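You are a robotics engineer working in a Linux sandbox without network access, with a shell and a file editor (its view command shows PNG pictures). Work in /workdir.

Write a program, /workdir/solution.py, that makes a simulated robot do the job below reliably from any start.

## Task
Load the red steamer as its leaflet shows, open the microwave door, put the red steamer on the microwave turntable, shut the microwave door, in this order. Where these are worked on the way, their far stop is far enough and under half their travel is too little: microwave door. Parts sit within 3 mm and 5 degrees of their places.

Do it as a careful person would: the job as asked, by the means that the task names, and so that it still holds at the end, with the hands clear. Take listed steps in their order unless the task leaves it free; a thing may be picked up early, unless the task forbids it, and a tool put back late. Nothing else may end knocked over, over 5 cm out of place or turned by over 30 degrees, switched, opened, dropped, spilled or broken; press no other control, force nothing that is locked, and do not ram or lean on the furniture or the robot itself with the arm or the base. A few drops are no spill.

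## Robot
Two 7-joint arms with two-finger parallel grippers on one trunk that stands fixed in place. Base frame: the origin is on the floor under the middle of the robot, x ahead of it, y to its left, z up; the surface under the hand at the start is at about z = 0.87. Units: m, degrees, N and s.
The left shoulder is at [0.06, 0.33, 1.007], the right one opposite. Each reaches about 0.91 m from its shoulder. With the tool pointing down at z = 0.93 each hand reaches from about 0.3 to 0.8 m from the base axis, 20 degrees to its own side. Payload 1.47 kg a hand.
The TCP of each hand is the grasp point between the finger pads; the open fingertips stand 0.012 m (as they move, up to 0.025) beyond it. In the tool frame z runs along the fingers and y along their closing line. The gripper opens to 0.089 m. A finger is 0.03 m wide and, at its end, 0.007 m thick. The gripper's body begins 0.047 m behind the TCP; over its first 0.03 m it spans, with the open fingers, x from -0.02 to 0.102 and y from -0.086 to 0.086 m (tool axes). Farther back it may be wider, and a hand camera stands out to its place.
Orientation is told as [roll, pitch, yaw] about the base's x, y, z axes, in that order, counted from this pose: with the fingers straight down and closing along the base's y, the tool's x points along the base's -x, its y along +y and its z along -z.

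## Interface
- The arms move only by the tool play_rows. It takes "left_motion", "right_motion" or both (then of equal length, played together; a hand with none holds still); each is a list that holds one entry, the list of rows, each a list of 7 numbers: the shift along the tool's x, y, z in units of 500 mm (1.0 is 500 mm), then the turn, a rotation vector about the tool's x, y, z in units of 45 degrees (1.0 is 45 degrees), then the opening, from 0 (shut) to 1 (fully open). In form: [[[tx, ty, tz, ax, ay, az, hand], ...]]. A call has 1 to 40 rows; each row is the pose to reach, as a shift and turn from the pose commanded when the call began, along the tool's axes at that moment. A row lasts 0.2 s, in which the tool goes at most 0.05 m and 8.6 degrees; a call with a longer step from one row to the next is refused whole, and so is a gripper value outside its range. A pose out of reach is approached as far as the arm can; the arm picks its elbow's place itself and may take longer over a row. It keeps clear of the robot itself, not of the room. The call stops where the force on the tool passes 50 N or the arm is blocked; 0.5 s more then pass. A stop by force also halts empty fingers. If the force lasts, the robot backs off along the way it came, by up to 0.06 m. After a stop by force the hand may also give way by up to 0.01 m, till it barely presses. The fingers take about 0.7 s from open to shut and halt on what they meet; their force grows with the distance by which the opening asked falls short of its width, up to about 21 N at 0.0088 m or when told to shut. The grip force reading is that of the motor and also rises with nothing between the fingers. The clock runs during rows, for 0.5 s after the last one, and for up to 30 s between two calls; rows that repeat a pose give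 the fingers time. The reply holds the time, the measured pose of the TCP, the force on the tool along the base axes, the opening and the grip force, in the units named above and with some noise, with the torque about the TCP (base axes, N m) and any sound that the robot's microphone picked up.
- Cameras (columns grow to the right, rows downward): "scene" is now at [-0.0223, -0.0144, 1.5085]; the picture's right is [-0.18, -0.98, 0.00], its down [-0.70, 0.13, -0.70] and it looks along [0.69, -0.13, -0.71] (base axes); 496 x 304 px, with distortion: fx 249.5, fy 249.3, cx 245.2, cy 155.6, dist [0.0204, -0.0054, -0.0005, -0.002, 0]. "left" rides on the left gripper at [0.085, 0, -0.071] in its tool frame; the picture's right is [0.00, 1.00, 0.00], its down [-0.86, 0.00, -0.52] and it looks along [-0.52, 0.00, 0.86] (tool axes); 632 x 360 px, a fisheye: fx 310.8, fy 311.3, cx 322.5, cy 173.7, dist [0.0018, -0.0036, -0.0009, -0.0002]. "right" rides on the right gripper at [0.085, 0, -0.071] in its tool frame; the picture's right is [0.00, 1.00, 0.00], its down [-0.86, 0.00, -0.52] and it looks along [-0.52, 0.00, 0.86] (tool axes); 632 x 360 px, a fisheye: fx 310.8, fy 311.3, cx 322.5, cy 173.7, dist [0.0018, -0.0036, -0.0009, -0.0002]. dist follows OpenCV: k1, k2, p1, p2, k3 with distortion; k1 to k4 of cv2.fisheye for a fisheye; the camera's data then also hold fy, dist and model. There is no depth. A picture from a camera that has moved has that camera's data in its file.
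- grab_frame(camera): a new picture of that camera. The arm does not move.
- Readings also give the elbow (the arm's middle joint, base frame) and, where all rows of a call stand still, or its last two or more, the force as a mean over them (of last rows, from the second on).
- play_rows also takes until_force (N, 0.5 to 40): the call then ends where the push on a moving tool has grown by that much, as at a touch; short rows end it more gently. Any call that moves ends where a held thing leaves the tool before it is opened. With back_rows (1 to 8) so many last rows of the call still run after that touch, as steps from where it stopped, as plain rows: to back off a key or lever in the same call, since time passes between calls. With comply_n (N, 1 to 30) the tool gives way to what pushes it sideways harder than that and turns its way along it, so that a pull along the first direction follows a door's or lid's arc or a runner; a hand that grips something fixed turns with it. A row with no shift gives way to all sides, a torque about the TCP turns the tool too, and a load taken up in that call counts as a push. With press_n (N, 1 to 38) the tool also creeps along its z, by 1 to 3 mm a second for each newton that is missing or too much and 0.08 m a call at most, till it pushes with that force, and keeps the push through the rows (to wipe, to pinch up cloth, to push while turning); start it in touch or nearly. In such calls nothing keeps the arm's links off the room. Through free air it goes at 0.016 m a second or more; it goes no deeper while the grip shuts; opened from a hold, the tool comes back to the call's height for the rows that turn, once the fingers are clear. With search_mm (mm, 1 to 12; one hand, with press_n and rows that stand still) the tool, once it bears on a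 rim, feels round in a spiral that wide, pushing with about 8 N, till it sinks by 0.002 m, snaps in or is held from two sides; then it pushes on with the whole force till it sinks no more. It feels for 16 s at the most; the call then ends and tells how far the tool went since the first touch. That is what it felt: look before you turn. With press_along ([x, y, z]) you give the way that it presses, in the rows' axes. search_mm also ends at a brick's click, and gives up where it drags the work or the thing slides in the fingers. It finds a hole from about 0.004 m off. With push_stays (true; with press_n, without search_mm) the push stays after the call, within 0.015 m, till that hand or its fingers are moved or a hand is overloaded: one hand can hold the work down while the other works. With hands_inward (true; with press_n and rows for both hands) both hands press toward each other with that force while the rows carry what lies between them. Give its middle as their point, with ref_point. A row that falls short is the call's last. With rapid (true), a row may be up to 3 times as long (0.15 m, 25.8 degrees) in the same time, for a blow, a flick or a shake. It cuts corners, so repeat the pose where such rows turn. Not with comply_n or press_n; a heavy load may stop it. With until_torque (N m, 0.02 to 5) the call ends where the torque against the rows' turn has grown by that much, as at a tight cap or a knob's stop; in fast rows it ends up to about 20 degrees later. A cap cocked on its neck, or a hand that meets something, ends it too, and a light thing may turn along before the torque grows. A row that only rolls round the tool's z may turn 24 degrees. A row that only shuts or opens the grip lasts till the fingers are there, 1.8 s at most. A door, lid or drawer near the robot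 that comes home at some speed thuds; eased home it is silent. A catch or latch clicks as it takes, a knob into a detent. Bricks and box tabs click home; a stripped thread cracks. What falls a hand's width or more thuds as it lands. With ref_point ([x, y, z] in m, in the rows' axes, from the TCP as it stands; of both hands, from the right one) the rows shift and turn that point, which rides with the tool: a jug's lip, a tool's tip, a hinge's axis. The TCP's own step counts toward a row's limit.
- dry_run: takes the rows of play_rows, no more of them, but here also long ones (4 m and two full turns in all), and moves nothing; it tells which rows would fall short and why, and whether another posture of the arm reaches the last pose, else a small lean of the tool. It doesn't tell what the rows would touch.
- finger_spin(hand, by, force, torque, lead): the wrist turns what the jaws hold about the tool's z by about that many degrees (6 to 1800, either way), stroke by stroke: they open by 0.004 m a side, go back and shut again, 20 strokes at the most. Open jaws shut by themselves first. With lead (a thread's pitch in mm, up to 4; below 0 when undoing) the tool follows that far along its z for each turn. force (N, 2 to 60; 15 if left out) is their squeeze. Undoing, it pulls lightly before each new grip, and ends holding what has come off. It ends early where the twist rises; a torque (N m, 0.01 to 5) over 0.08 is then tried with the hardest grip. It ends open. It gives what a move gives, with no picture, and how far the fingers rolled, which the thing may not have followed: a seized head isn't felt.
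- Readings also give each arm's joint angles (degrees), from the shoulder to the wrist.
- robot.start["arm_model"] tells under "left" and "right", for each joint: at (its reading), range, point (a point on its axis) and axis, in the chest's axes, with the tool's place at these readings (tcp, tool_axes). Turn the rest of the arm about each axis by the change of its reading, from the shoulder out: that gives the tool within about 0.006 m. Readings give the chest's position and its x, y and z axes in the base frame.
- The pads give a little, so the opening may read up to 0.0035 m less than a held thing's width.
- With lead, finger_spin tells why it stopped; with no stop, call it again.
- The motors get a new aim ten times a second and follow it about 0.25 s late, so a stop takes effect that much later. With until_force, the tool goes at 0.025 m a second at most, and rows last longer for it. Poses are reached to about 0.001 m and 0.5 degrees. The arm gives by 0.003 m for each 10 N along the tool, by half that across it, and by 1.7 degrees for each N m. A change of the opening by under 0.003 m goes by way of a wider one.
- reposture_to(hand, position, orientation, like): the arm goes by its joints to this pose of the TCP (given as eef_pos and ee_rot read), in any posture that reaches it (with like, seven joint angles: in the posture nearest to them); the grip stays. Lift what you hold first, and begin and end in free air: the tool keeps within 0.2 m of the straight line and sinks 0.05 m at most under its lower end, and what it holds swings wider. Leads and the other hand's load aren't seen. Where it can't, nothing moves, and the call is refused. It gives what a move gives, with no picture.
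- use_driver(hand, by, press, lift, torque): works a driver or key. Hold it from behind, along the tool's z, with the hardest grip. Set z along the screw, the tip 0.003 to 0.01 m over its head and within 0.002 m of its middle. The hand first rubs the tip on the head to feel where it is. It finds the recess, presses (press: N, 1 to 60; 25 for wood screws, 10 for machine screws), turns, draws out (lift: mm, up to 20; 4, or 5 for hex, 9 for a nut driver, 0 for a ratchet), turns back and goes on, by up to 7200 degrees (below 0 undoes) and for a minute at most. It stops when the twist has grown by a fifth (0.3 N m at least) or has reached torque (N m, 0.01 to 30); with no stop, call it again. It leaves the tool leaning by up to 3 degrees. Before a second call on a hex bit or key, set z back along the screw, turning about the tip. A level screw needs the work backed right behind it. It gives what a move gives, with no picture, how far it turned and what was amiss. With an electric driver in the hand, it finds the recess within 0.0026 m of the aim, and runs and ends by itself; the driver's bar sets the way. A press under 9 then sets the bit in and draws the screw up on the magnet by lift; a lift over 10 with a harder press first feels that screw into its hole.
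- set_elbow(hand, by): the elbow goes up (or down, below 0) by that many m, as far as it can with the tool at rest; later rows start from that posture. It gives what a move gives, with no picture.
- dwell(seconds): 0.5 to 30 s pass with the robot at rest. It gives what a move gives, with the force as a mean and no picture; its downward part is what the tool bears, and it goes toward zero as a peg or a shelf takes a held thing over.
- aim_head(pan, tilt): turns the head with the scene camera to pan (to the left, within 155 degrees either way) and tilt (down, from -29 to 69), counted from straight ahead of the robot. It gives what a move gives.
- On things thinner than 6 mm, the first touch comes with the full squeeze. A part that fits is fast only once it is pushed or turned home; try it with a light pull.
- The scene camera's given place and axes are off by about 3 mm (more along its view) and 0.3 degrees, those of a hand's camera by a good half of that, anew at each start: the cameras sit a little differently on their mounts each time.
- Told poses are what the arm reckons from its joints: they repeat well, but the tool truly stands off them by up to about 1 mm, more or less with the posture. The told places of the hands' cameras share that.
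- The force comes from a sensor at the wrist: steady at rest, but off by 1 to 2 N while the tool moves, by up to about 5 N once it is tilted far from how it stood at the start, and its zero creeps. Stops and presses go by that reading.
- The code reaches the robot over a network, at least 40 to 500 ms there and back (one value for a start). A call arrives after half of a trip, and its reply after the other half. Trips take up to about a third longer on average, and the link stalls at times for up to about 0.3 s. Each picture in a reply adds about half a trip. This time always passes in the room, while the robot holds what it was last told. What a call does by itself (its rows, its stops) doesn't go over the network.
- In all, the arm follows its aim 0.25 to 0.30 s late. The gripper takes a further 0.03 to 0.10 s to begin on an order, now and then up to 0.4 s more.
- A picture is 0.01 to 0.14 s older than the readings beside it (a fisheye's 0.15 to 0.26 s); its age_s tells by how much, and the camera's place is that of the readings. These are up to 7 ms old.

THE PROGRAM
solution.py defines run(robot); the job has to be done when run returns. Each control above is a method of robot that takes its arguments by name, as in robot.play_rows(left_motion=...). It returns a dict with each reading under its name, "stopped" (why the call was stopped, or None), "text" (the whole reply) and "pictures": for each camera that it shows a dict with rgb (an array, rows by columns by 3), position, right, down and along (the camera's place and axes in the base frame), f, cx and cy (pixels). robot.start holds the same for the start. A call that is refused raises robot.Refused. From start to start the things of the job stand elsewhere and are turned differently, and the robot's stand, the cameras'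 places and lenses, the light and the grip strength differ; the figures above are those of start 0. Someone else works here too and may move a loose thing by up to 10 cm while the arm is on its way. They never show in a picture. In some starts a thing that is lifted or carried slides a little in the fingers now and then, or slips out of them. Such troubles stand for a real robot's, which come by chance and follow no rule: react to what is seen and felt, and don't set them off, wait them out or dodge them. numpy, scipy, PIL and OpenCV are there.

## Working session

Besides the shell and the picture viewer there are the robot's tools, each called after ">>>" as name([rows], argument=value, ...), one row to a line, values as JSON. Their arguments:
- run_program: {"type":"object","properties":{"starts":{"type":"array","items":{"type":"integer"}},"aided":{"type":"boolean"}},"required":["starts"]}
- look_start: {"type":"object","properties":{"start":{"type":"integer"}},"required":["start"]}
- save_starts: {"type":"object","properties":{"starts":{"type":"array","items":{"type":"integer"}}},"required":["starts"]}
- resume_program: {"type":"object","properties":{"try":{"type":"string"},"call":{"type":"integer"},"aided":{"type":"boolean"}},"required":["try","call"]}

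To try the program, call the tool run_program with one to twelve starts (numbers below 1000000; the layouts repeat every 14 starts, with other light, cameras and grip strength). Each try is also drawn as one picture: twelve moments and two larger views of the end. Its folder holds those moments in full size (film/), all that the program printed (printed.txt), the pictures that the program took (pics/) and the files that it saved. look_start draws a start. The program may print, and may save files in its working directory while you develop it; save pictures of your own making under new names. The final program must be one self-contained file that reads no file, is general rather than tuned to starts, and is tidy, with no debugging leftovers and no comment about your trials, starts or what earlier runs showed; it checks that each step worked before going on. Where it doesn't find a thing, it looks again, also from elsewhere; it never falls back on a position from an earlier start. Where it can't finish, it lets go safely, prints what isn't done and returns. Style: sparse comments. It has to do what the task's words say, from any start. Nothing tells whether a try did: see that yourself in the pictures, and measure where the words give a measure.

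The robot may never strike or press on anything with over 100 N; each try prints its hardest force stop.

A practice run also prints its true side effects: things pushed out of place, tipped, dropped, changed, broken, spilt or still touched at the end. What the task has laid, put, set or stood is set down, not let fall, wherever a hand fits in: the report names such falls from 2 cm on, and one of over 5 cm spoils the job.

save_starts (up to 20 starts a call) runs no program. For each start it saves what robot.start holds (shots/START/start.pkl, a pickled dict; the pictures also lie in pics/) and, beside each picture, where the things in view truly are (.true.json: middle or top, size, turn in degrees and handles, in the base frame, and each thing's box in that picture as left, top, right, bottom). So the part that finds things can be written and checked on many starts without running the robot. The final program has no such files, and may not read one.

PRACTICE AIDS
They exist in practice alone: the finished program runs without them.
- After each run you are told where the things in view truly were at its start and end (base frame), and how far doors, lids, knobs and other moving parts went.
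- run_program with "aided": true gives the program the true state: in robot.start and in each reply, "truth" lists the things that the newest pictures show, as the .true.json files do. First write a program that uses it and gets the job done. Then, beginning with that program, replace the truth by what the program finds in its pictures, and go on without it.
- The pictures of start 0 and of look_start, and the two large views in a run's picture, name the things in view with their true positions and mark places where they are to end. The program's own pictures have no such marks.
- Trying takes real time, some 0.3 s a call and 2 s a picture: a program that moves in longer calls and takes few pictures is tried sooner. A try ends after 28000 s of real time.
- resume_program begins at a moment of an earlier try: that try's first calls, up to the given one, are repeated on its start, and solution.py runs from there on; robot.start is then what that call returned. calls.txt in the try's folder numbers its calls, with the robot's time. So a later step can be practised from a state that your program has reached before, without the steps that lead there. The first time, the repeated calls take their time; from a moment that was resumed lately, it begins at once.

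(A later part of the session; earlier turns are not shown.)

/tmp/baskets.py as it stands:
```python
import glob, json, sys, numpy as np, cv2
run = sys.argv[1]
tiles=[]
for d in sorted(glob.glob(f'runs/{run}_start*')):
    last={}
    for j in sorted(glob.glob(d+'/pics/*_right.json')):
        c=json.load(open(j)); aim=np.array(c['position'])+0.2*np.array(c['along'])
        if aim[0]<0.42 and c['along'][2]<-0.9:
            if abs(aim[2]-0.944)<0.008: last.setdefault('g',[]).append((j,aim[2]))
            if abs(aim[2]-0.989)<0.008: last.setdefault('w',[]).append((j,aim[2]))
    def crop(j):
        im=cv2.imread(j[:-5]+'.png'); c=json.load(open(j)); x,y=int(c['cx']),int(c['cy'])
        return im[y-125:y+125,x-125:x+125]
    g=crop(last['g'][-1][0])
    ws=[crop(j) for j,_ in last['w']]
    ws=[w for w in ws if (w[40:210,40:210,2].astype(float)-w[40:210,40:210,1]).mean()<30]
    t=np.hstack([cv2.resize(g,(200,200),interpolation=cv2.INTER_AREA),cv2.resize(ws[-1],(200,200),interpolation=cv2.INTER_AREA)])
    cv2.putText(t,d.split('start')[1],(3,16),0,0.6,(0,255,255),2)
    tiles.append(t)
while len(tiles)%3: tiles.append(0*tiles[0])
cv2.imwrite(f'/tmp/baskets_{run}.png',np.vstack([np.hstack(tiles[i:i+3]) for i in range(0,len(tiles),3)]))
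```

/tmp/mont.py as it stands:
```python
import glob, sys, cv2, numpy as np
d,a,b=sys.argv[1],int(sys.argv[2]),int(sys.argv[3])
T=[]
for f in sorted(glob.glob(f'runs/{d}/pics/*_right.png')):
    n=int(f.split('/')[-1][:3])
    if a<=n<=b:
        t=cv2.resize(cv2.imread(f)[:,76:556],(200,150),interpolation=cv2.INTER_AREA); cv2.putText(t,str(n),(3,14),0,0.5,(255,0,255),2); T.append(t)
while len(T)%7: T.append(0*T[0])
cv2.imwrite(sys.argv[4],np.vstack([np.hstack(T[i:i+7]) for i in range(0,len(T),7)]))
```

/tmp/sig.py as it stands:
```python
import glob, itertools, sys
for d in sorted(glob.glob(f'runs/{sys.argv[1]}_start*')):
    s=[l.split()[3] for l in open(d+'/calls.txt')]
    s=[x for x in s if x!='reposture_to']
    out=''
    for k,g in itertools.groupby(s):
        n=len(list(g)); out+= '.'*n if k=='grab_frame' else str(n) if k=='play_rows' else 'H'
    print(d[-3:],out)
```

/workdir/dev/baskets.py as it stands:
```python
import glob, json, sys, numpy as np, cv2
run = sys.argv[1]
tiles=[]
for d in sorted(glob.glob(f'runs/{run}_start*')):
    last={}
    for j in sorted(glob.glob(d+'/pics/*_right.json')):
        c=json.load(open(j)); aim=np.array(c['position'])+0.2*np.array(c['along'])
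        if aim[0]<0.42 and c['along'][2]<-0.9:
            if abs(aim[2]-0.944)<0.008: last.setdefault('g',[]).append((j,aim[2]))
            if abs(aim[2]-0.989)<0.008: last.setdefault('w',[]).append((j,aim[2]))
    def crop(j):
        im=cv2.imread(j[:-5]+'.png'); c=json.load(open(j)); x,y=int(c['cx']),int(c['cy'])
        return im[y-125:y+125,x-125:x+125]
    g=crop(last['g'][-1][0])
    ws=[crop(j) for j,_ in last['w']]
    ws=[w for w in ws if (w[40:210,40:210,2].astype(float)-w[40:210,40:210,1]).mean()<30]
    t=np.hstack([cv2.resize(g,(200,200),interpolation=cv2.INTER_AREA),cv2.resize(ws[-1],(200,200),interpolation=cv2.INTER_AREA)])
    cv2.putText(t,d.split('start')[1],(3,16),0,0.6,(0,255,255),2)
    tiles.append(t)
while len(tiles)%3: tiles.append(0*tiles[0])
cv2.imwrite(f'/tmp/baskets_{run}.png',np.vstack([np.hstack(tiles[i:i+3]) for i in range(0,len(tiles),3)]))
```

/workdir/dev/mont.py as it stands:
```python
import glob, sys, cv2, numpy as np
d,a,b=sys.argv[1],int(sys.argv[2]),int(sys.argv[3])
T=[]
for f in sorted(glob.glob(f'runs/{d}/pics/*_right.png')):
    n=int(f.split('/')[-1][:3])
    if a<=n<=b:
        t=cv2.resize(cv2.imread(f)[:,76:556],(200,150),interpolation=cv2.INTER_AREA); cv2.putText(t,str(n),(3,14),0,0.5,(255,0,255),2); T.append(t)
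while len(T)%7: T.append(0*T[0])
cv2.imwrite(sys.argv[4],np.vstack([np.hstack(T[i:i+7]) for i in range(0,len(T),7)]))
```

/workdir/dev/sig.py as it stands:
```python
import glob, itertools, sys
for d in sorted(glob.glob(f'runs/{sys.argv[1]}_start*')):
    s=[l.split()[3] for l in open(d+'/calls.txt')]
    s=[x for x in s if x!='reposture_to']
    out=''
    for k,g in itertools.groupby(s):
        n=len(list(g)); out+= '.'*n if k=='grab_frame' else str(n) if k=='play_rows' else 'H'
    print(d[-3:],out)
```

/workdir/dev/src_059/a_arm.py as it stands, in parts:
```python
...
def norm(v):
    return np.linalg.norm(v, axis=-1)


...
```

```bash
cd /workdir && export OMP_NUM_THREADS=1; python3 dev/baskets.py 060; python3 dev/sig.py 060; cat > dev/meas3.py <<'E'
import numpy as np
u=lambda a: np.array([np.cos(np.radians(a)),np.sin(np.radians(a))])
D={234:((842,207),(818,201,-66),(838,208,24),(839,208,114),None,(839,208),[(795,225),(855,252),(881,190)],[(856,251),(796,225),(882,190)]),
235:((792,157),(773,147,-67),(793,156,113),(793,156,113),None,(793,157),[(811,200),(837,138),(775,112)],[(775,114),(751,174),(810,200),(837,140)]),
237:((792,257),(771,247,-65),(791,257,25),(791,258,115),(792,257,115),(792,257),[],[]),
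238:((792,157),(772,147,-68),(791,156,112),(790,156,22),None,(792,155),[(750,173),(809,198),(772,112),(835,139)],[(809,200),(773,113),(749,174),(834,139)]),
239:((792,157),(773,149,-67),(792,158,23),(791,158,113),None,(791,158),[(773,114),(810,202),(835,140),(750,175)],[(835,140),(748,176),(809,202),(774,114)]),
240:((792,157),(773,147,-67),(793,156,-157),(794,155,112),None,(794,155),[(750,174),(776,113),(836,138)],[(812,199),(751,173),(837,137)]),
241:((792,257),(773,249,-67),(793,258,23),(793,258,113),(794,258,113),(794,258),[],[]),
242:((792,157),(771,144,-66),(791,153,24),(792,154,114),None,(792,154),[(808,197),(749,170),(835,136)],[(809,198),(749,171),(776,110),(836,137)]),
245:((842,307),(823,297,-67),(842,306,23),(841,306,113),(842,307,113),(842,307),[],[]),
247:((792,57),(774,51,-67),(794,60,113),(794,59,113),None,(794,58),[(750,77),(776,16),(811,104),(838,42)],[(751,76),(777,15),(812,102)]),
248:((842,207),(822,198,-67),(841,207,24),(840,208,114),(840,207,114),(840,207),[(797,224),(885,190),(824,164)],[(823,163),(857,251),(796,224),(884,190)]),
249:((792,157),(774,147,-67),(794,155,113),(794,155,113),None,(794,155),[(777,114),(837,138)],[(777,111),(751,172),(812,198),(837,137)])}
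n=lambda a,b: np.linalg.norm(np.array(a[:2],float)-np.array(b[:2],float))
for s,(tt,b,g,w,l,p,cs,ds) in D.items():
    c=np.array(b[:2])+21.5*u(b[2]+90)
    f=lambda B,L:[round(min(n(np.array(B[:2])+46.7*u(B[2]+45+90*k),x) for k in range(4)),1) for x in L]
    print(s,f"off middle {n(c,tt):.1f} green {n(g,c):.1f} white {n(w,g):.1f} lid {n(l,w) if l else float('nan'):.1f} plug {n(p,l or w):.1f}","corn",*f(g,cs),"dump",*f(w,ds))
E
python3 dev/meas3.py
```

```text
234 1....................4.18..4.6.13...4.6.51..4.6.10..4.6.10..4.6.10..4.6.13...3.8.10.4.6.10..3.6.10..4.7.10...4.7.10..4.6.10...3.6.10.H.6..15..19.9.14.
235 ...................3.19..4.6.1.13...4.6.9..4.7.10..4.5.10..4.6.10..4.6.1.13...3.7.9..4.7.10..4.7.10..3.6.10..4.6.10...3.5.10.H.6..15..19.9.14.
237 ...................4.18..4.6.13...4.6.10..4.5.10..3.6.10..4.6.9..4.6.1.12...3.7.10..4.8.10..4.7.10..4.6.10..4.6.10...4.5.9.H.6..15..19.9.14.
238 ...................4.15..4.6.9...4.6.49..4.6.10..4.6.9..3.6.10..4.6.10...4.7.9..3.7.9..4.7.10..4.7.10..4.6.10...3.6.10.H.6..15..19.9.14.
239 ...................4.19..4.6.13...3.6.52..4.6.9..4.6.10..4.6.10..4.5.1.13...3.8.10..3.7.9..4.7.10..4.7.9..4.6.10...4.6.10.H.6..15..19.9.14.
240 ...................3.19..4.6.13...3.6.9..3.6.10..4.6.10..3.6.10..4.6.1.12...3.7.10..3.6.10..4.7.10..3.7.10..4.5.10...4.6.10.H.6..15..19.9.14.
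241 ....................4.20..4.6.13...4.6.10..4.6.51..4.6.10..4.5.10..4.6.1.13...4.7.10..4.7.10..3.7.10..4.6.9..4.6.10...3.6.10.H.5..15..19.9.14.
242 .....................4.19..4.6.12...4.6.9..4.5.9..4.6.10..4.6.10.4.6.10..4.6.13...4.7.10..4.7.10..4.7.10..4.7.10..4.6.10...3.6.10.H.6..15..19.9.14.
245 1...................4.15..4.5.10...4.6.10..4.6.52..3.5.10..3.6.10..4.5.9...4.7.10..4.7.10..3.7.10.4.7.12.3.7.10..4.7.10..4.5.10...4.6.10.H.6..15..19.9.14.
247 1....................4.19..4.6.13...4.5.10..4.6.10..4.5.9..4.6.10..4.6.12...4.7.10..4.8...4.7.10..3.7.10..4.6.10..3.6.1.10...4.6.10.H.6..15..18.9.14.
248 ....................4.19..3.6.13...3.6.51.4.6.10..4.6.9..4.6.10..4.6.9..3.6.13...4.7.10..4.7.10..4.7.10..4.7.10..4.6.10...4.6.10.H.6..15..19.9.14.
249 ...................4.19..4.5.1.13...3.6.9..4.6.10..4.6.10..4.6.10..3.5.1.13...4.7.10..4.7.10..4.7.10..4.7.10..4.6.10...4.6.9.5H.6..15..19.9.14.
234 off middle 5.2 green 1.8 white 1.0 lid nan plug 0.0 corn 0.7 0.5 1.4 dump 0.7 0.7 1.4
235 off middle 1.8 green 0.6 white 0.0 lid nan plug 1.0 corn 0.9 0.9 0.9 dump 1.4 1.4 0.9 1.7
237 off middle 1.8 green 1.0 white 1.0 lid 1.4 plug 0.0 corn dump
238 off middle 1.9 green 1.3 white 1.0 lid nan plug 2.2 corn 2.3 1.0 1.3 1.6 dump 1.3 1.2 2.0 1.6
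239 off middle 0.9 green 1.0 white 1.0 lid nan plug 0.0 corn 1.7 0.9 0.6 1.4 dump 0.9 0.6 0.9 0.9
240 off middle 1.8 green 0.6 white 1.4 lid nan plug 0.0 corn 0.6 0.6 0.6 dump 1.0 0.2 0.2
241 off middle 0.9 green 0.6 white 0.0 lid 1.0 plug 0.0 corn dump
242 off middle 4.5 green 0.4 white 1.4 lid nan plug 0.0 corn 0.5 1.6 0.5 dump 0.5 0.7 0.8 0.5
245 off middle 1.8 green 1.0 white 1.0 lid 1.4 plug 0.0 corn dump
247 off middle 3.0 green 0.6 white 1.0 lid nan plug 1.0 corn 0.9 0.9 0.9 0.9 dump 0.6 0.9 0.6
248 off middle 0.6 green 1.0 white 1.4 lid 1.0 plug 0.0 corn 0.5 0.5 0.7 dump 1.4 0.7 0.8 1.3
249 off middle 2.4 green 0.5 white 0.0 lid nan plug 0.0 corn 2.4 0.6 dump 0.9 0.6 0.6 0.6
```

View /tmp/baskets_060.png

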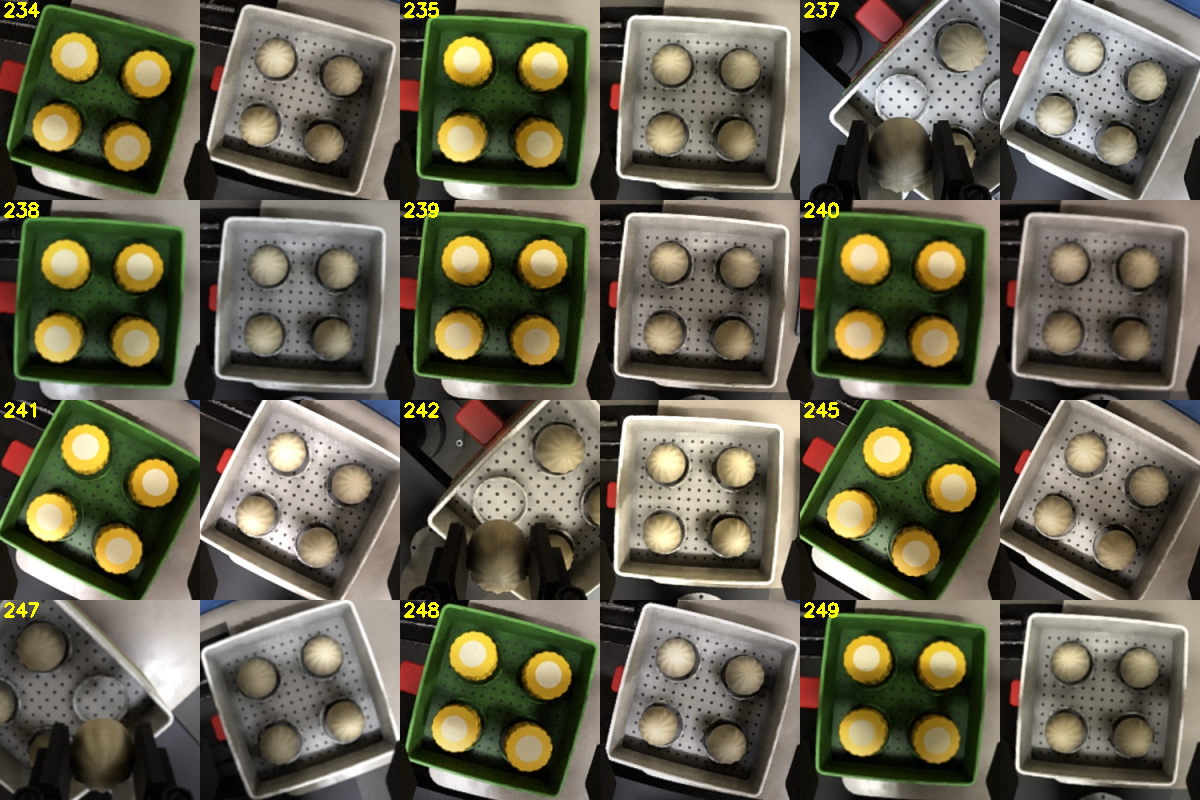

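```bash
cd /workdir && export OMP_NUM_THREADS=1; i=0; for spec in "237 225 250" "242 225 285" "247 235 345" "234 320 385" "245 355 450" "248 135 235"; do set -- $spec; python3 dev/mont.py 060_start$1 $2 $3 /tmp/p$1.png; done; python3 - <<'E'
import cv2, numpy as np
T=[]
for n in (237,242,247,234,245,248):
    im=cv2.imread(f'/tmp/p{n}.png'); cv2.putText(im,f'start {n}',(60,20),0,0.7,(0,255,255),2); T.append(im)
cv2.imwrite('/tmp/all.png',np.vstack(T)); print(np.vstack(T).shape)
import glob
T=[]
for d in sorted(glob.glob('runs/059_start*')+glob.glob('runs/060_start*')):
    im=cv2.imread(d+'/film.png'); t=cv2.resize(im[402:598,960:1280],(240,147),interpolation=cv2.INTER_AREA); cv2.putText(t,d[-3:],(190,140),0,0.6,(0,255,255),2); T.append(t)
cv2.imwrite('/tmp/ends.png',np.vstack([np.hstack(T[i:i+6]) for i in range(0,24,6)]))
E
```

```text
(1500, 1400, 3)
```

View /tmp/all.png

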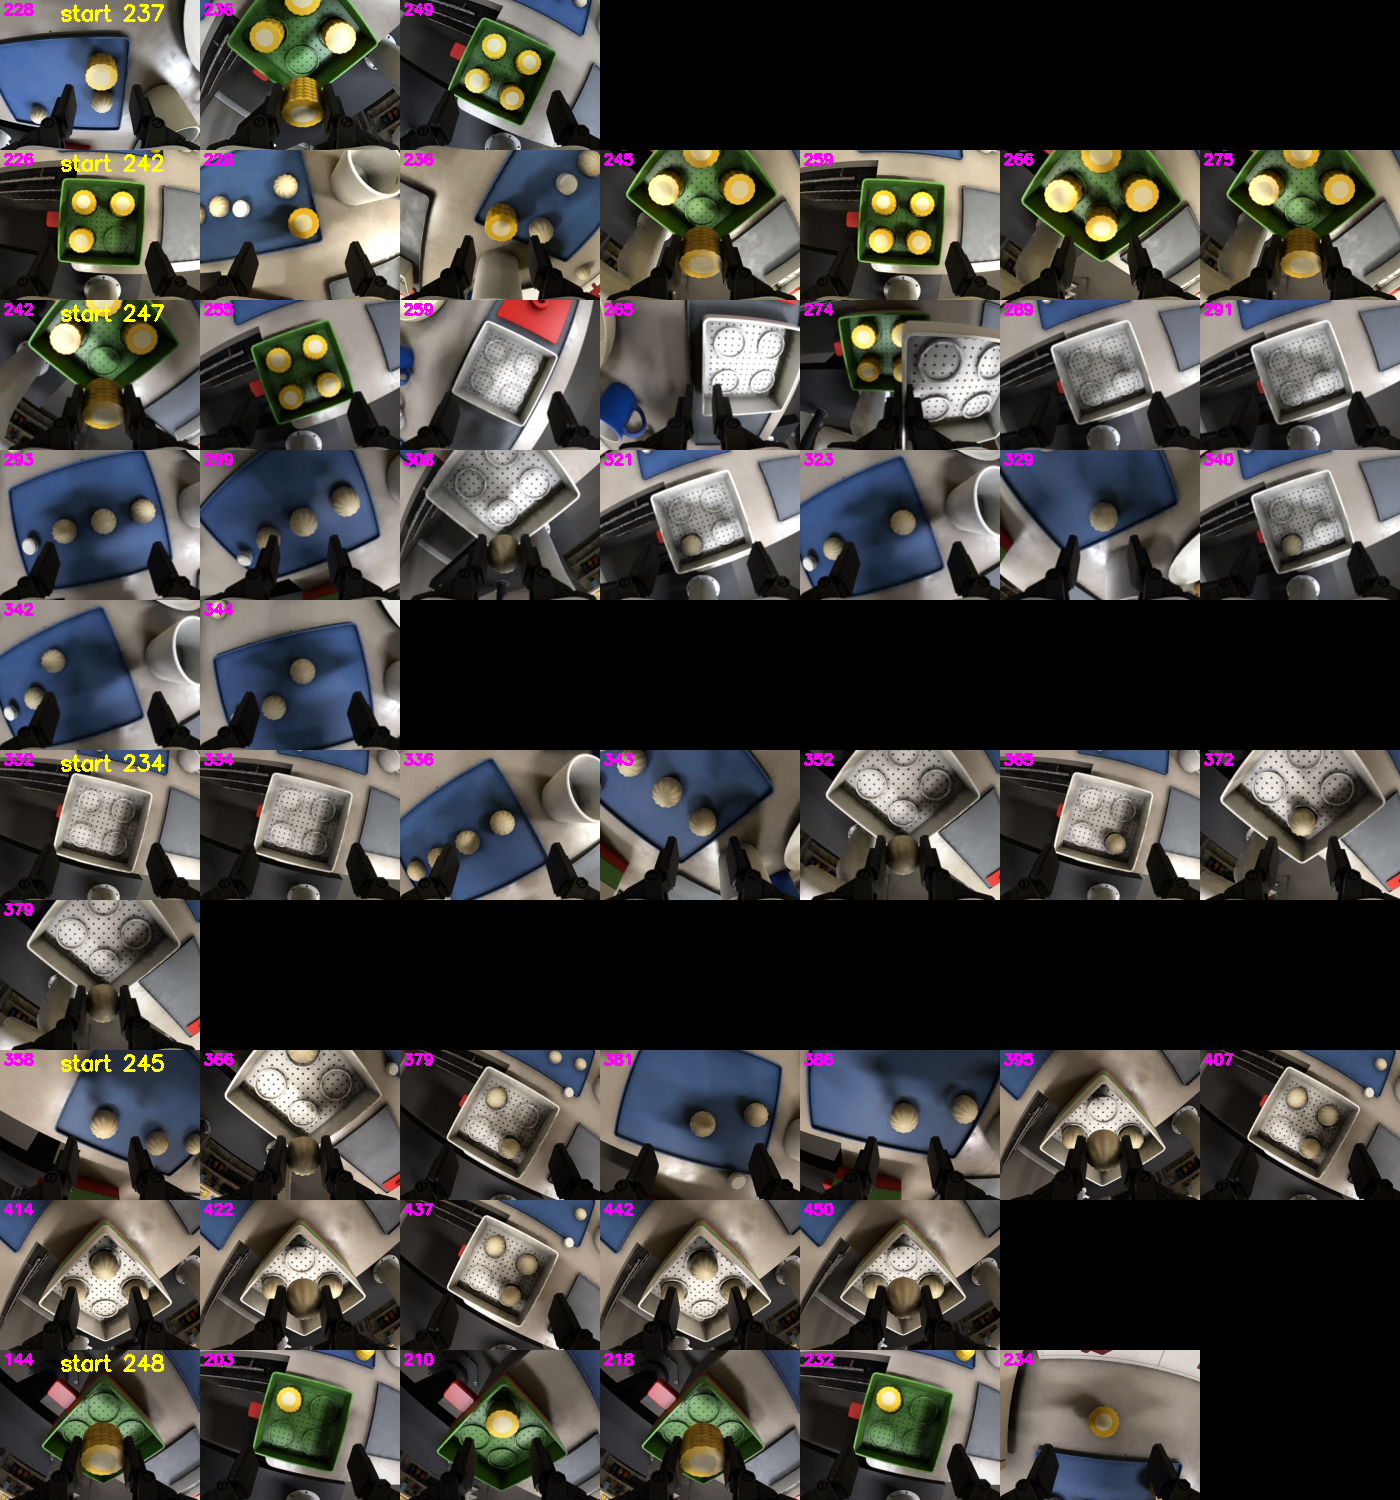

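View /tmp/ends.png

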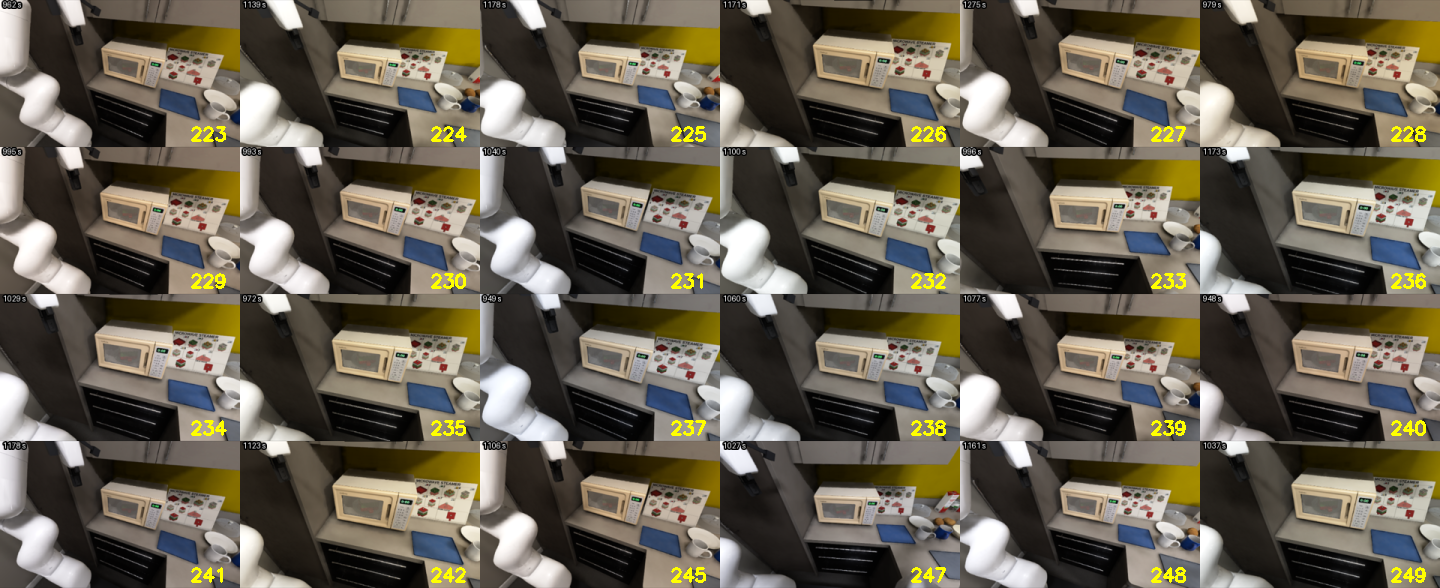

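```bash
cd /workdir && cmp solution.py dev/final_059.py && echo same && grep -nE "truth|open\(|imwrite|pickle|print\(" solution.py; grep -nE "^(import|from) " solution.py; grep -n "#" solution.py | grep -v -- "-----"
```

```text
same
1528:            print(f"Stopped: {trouble}. Not done: {', '.join(name for name, _ in steps[k:])}.")
1530:    print("Done.")
2:import contextlib
3:import itertools
4:import warnings
5:from collections import namedtuple
7:import cv2
8:import numpy as np
9:from scipy import ndimage
10:from scipy.spatial.transform import Rotation
142:        self.low[5] = max(self.low[5], -58)  # reposture_to bends the wrist no farther
228:        # A light hold on something soft can be reported as lost while it lasts.
392:# A pose is (middle of the foot, axes). The base's handle lies along its -x.
412:# Weights of red, green and blue that make a thing stand out.
474:# The microwave's frame: on the floor under its face, at the door's free edge, x into the cavity.
791:            continue  # the pale core of a cob
850:# Keep-out zones in the microwave's frame (x, y, z ranges): counter, side counter, tall cabinet,
851:# microwave, wall cupboard, its handles, and the strips of counter with other things on them.
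863:# The steamer's way from the turntable's rim to its middle: distance, tilt, heading.
```

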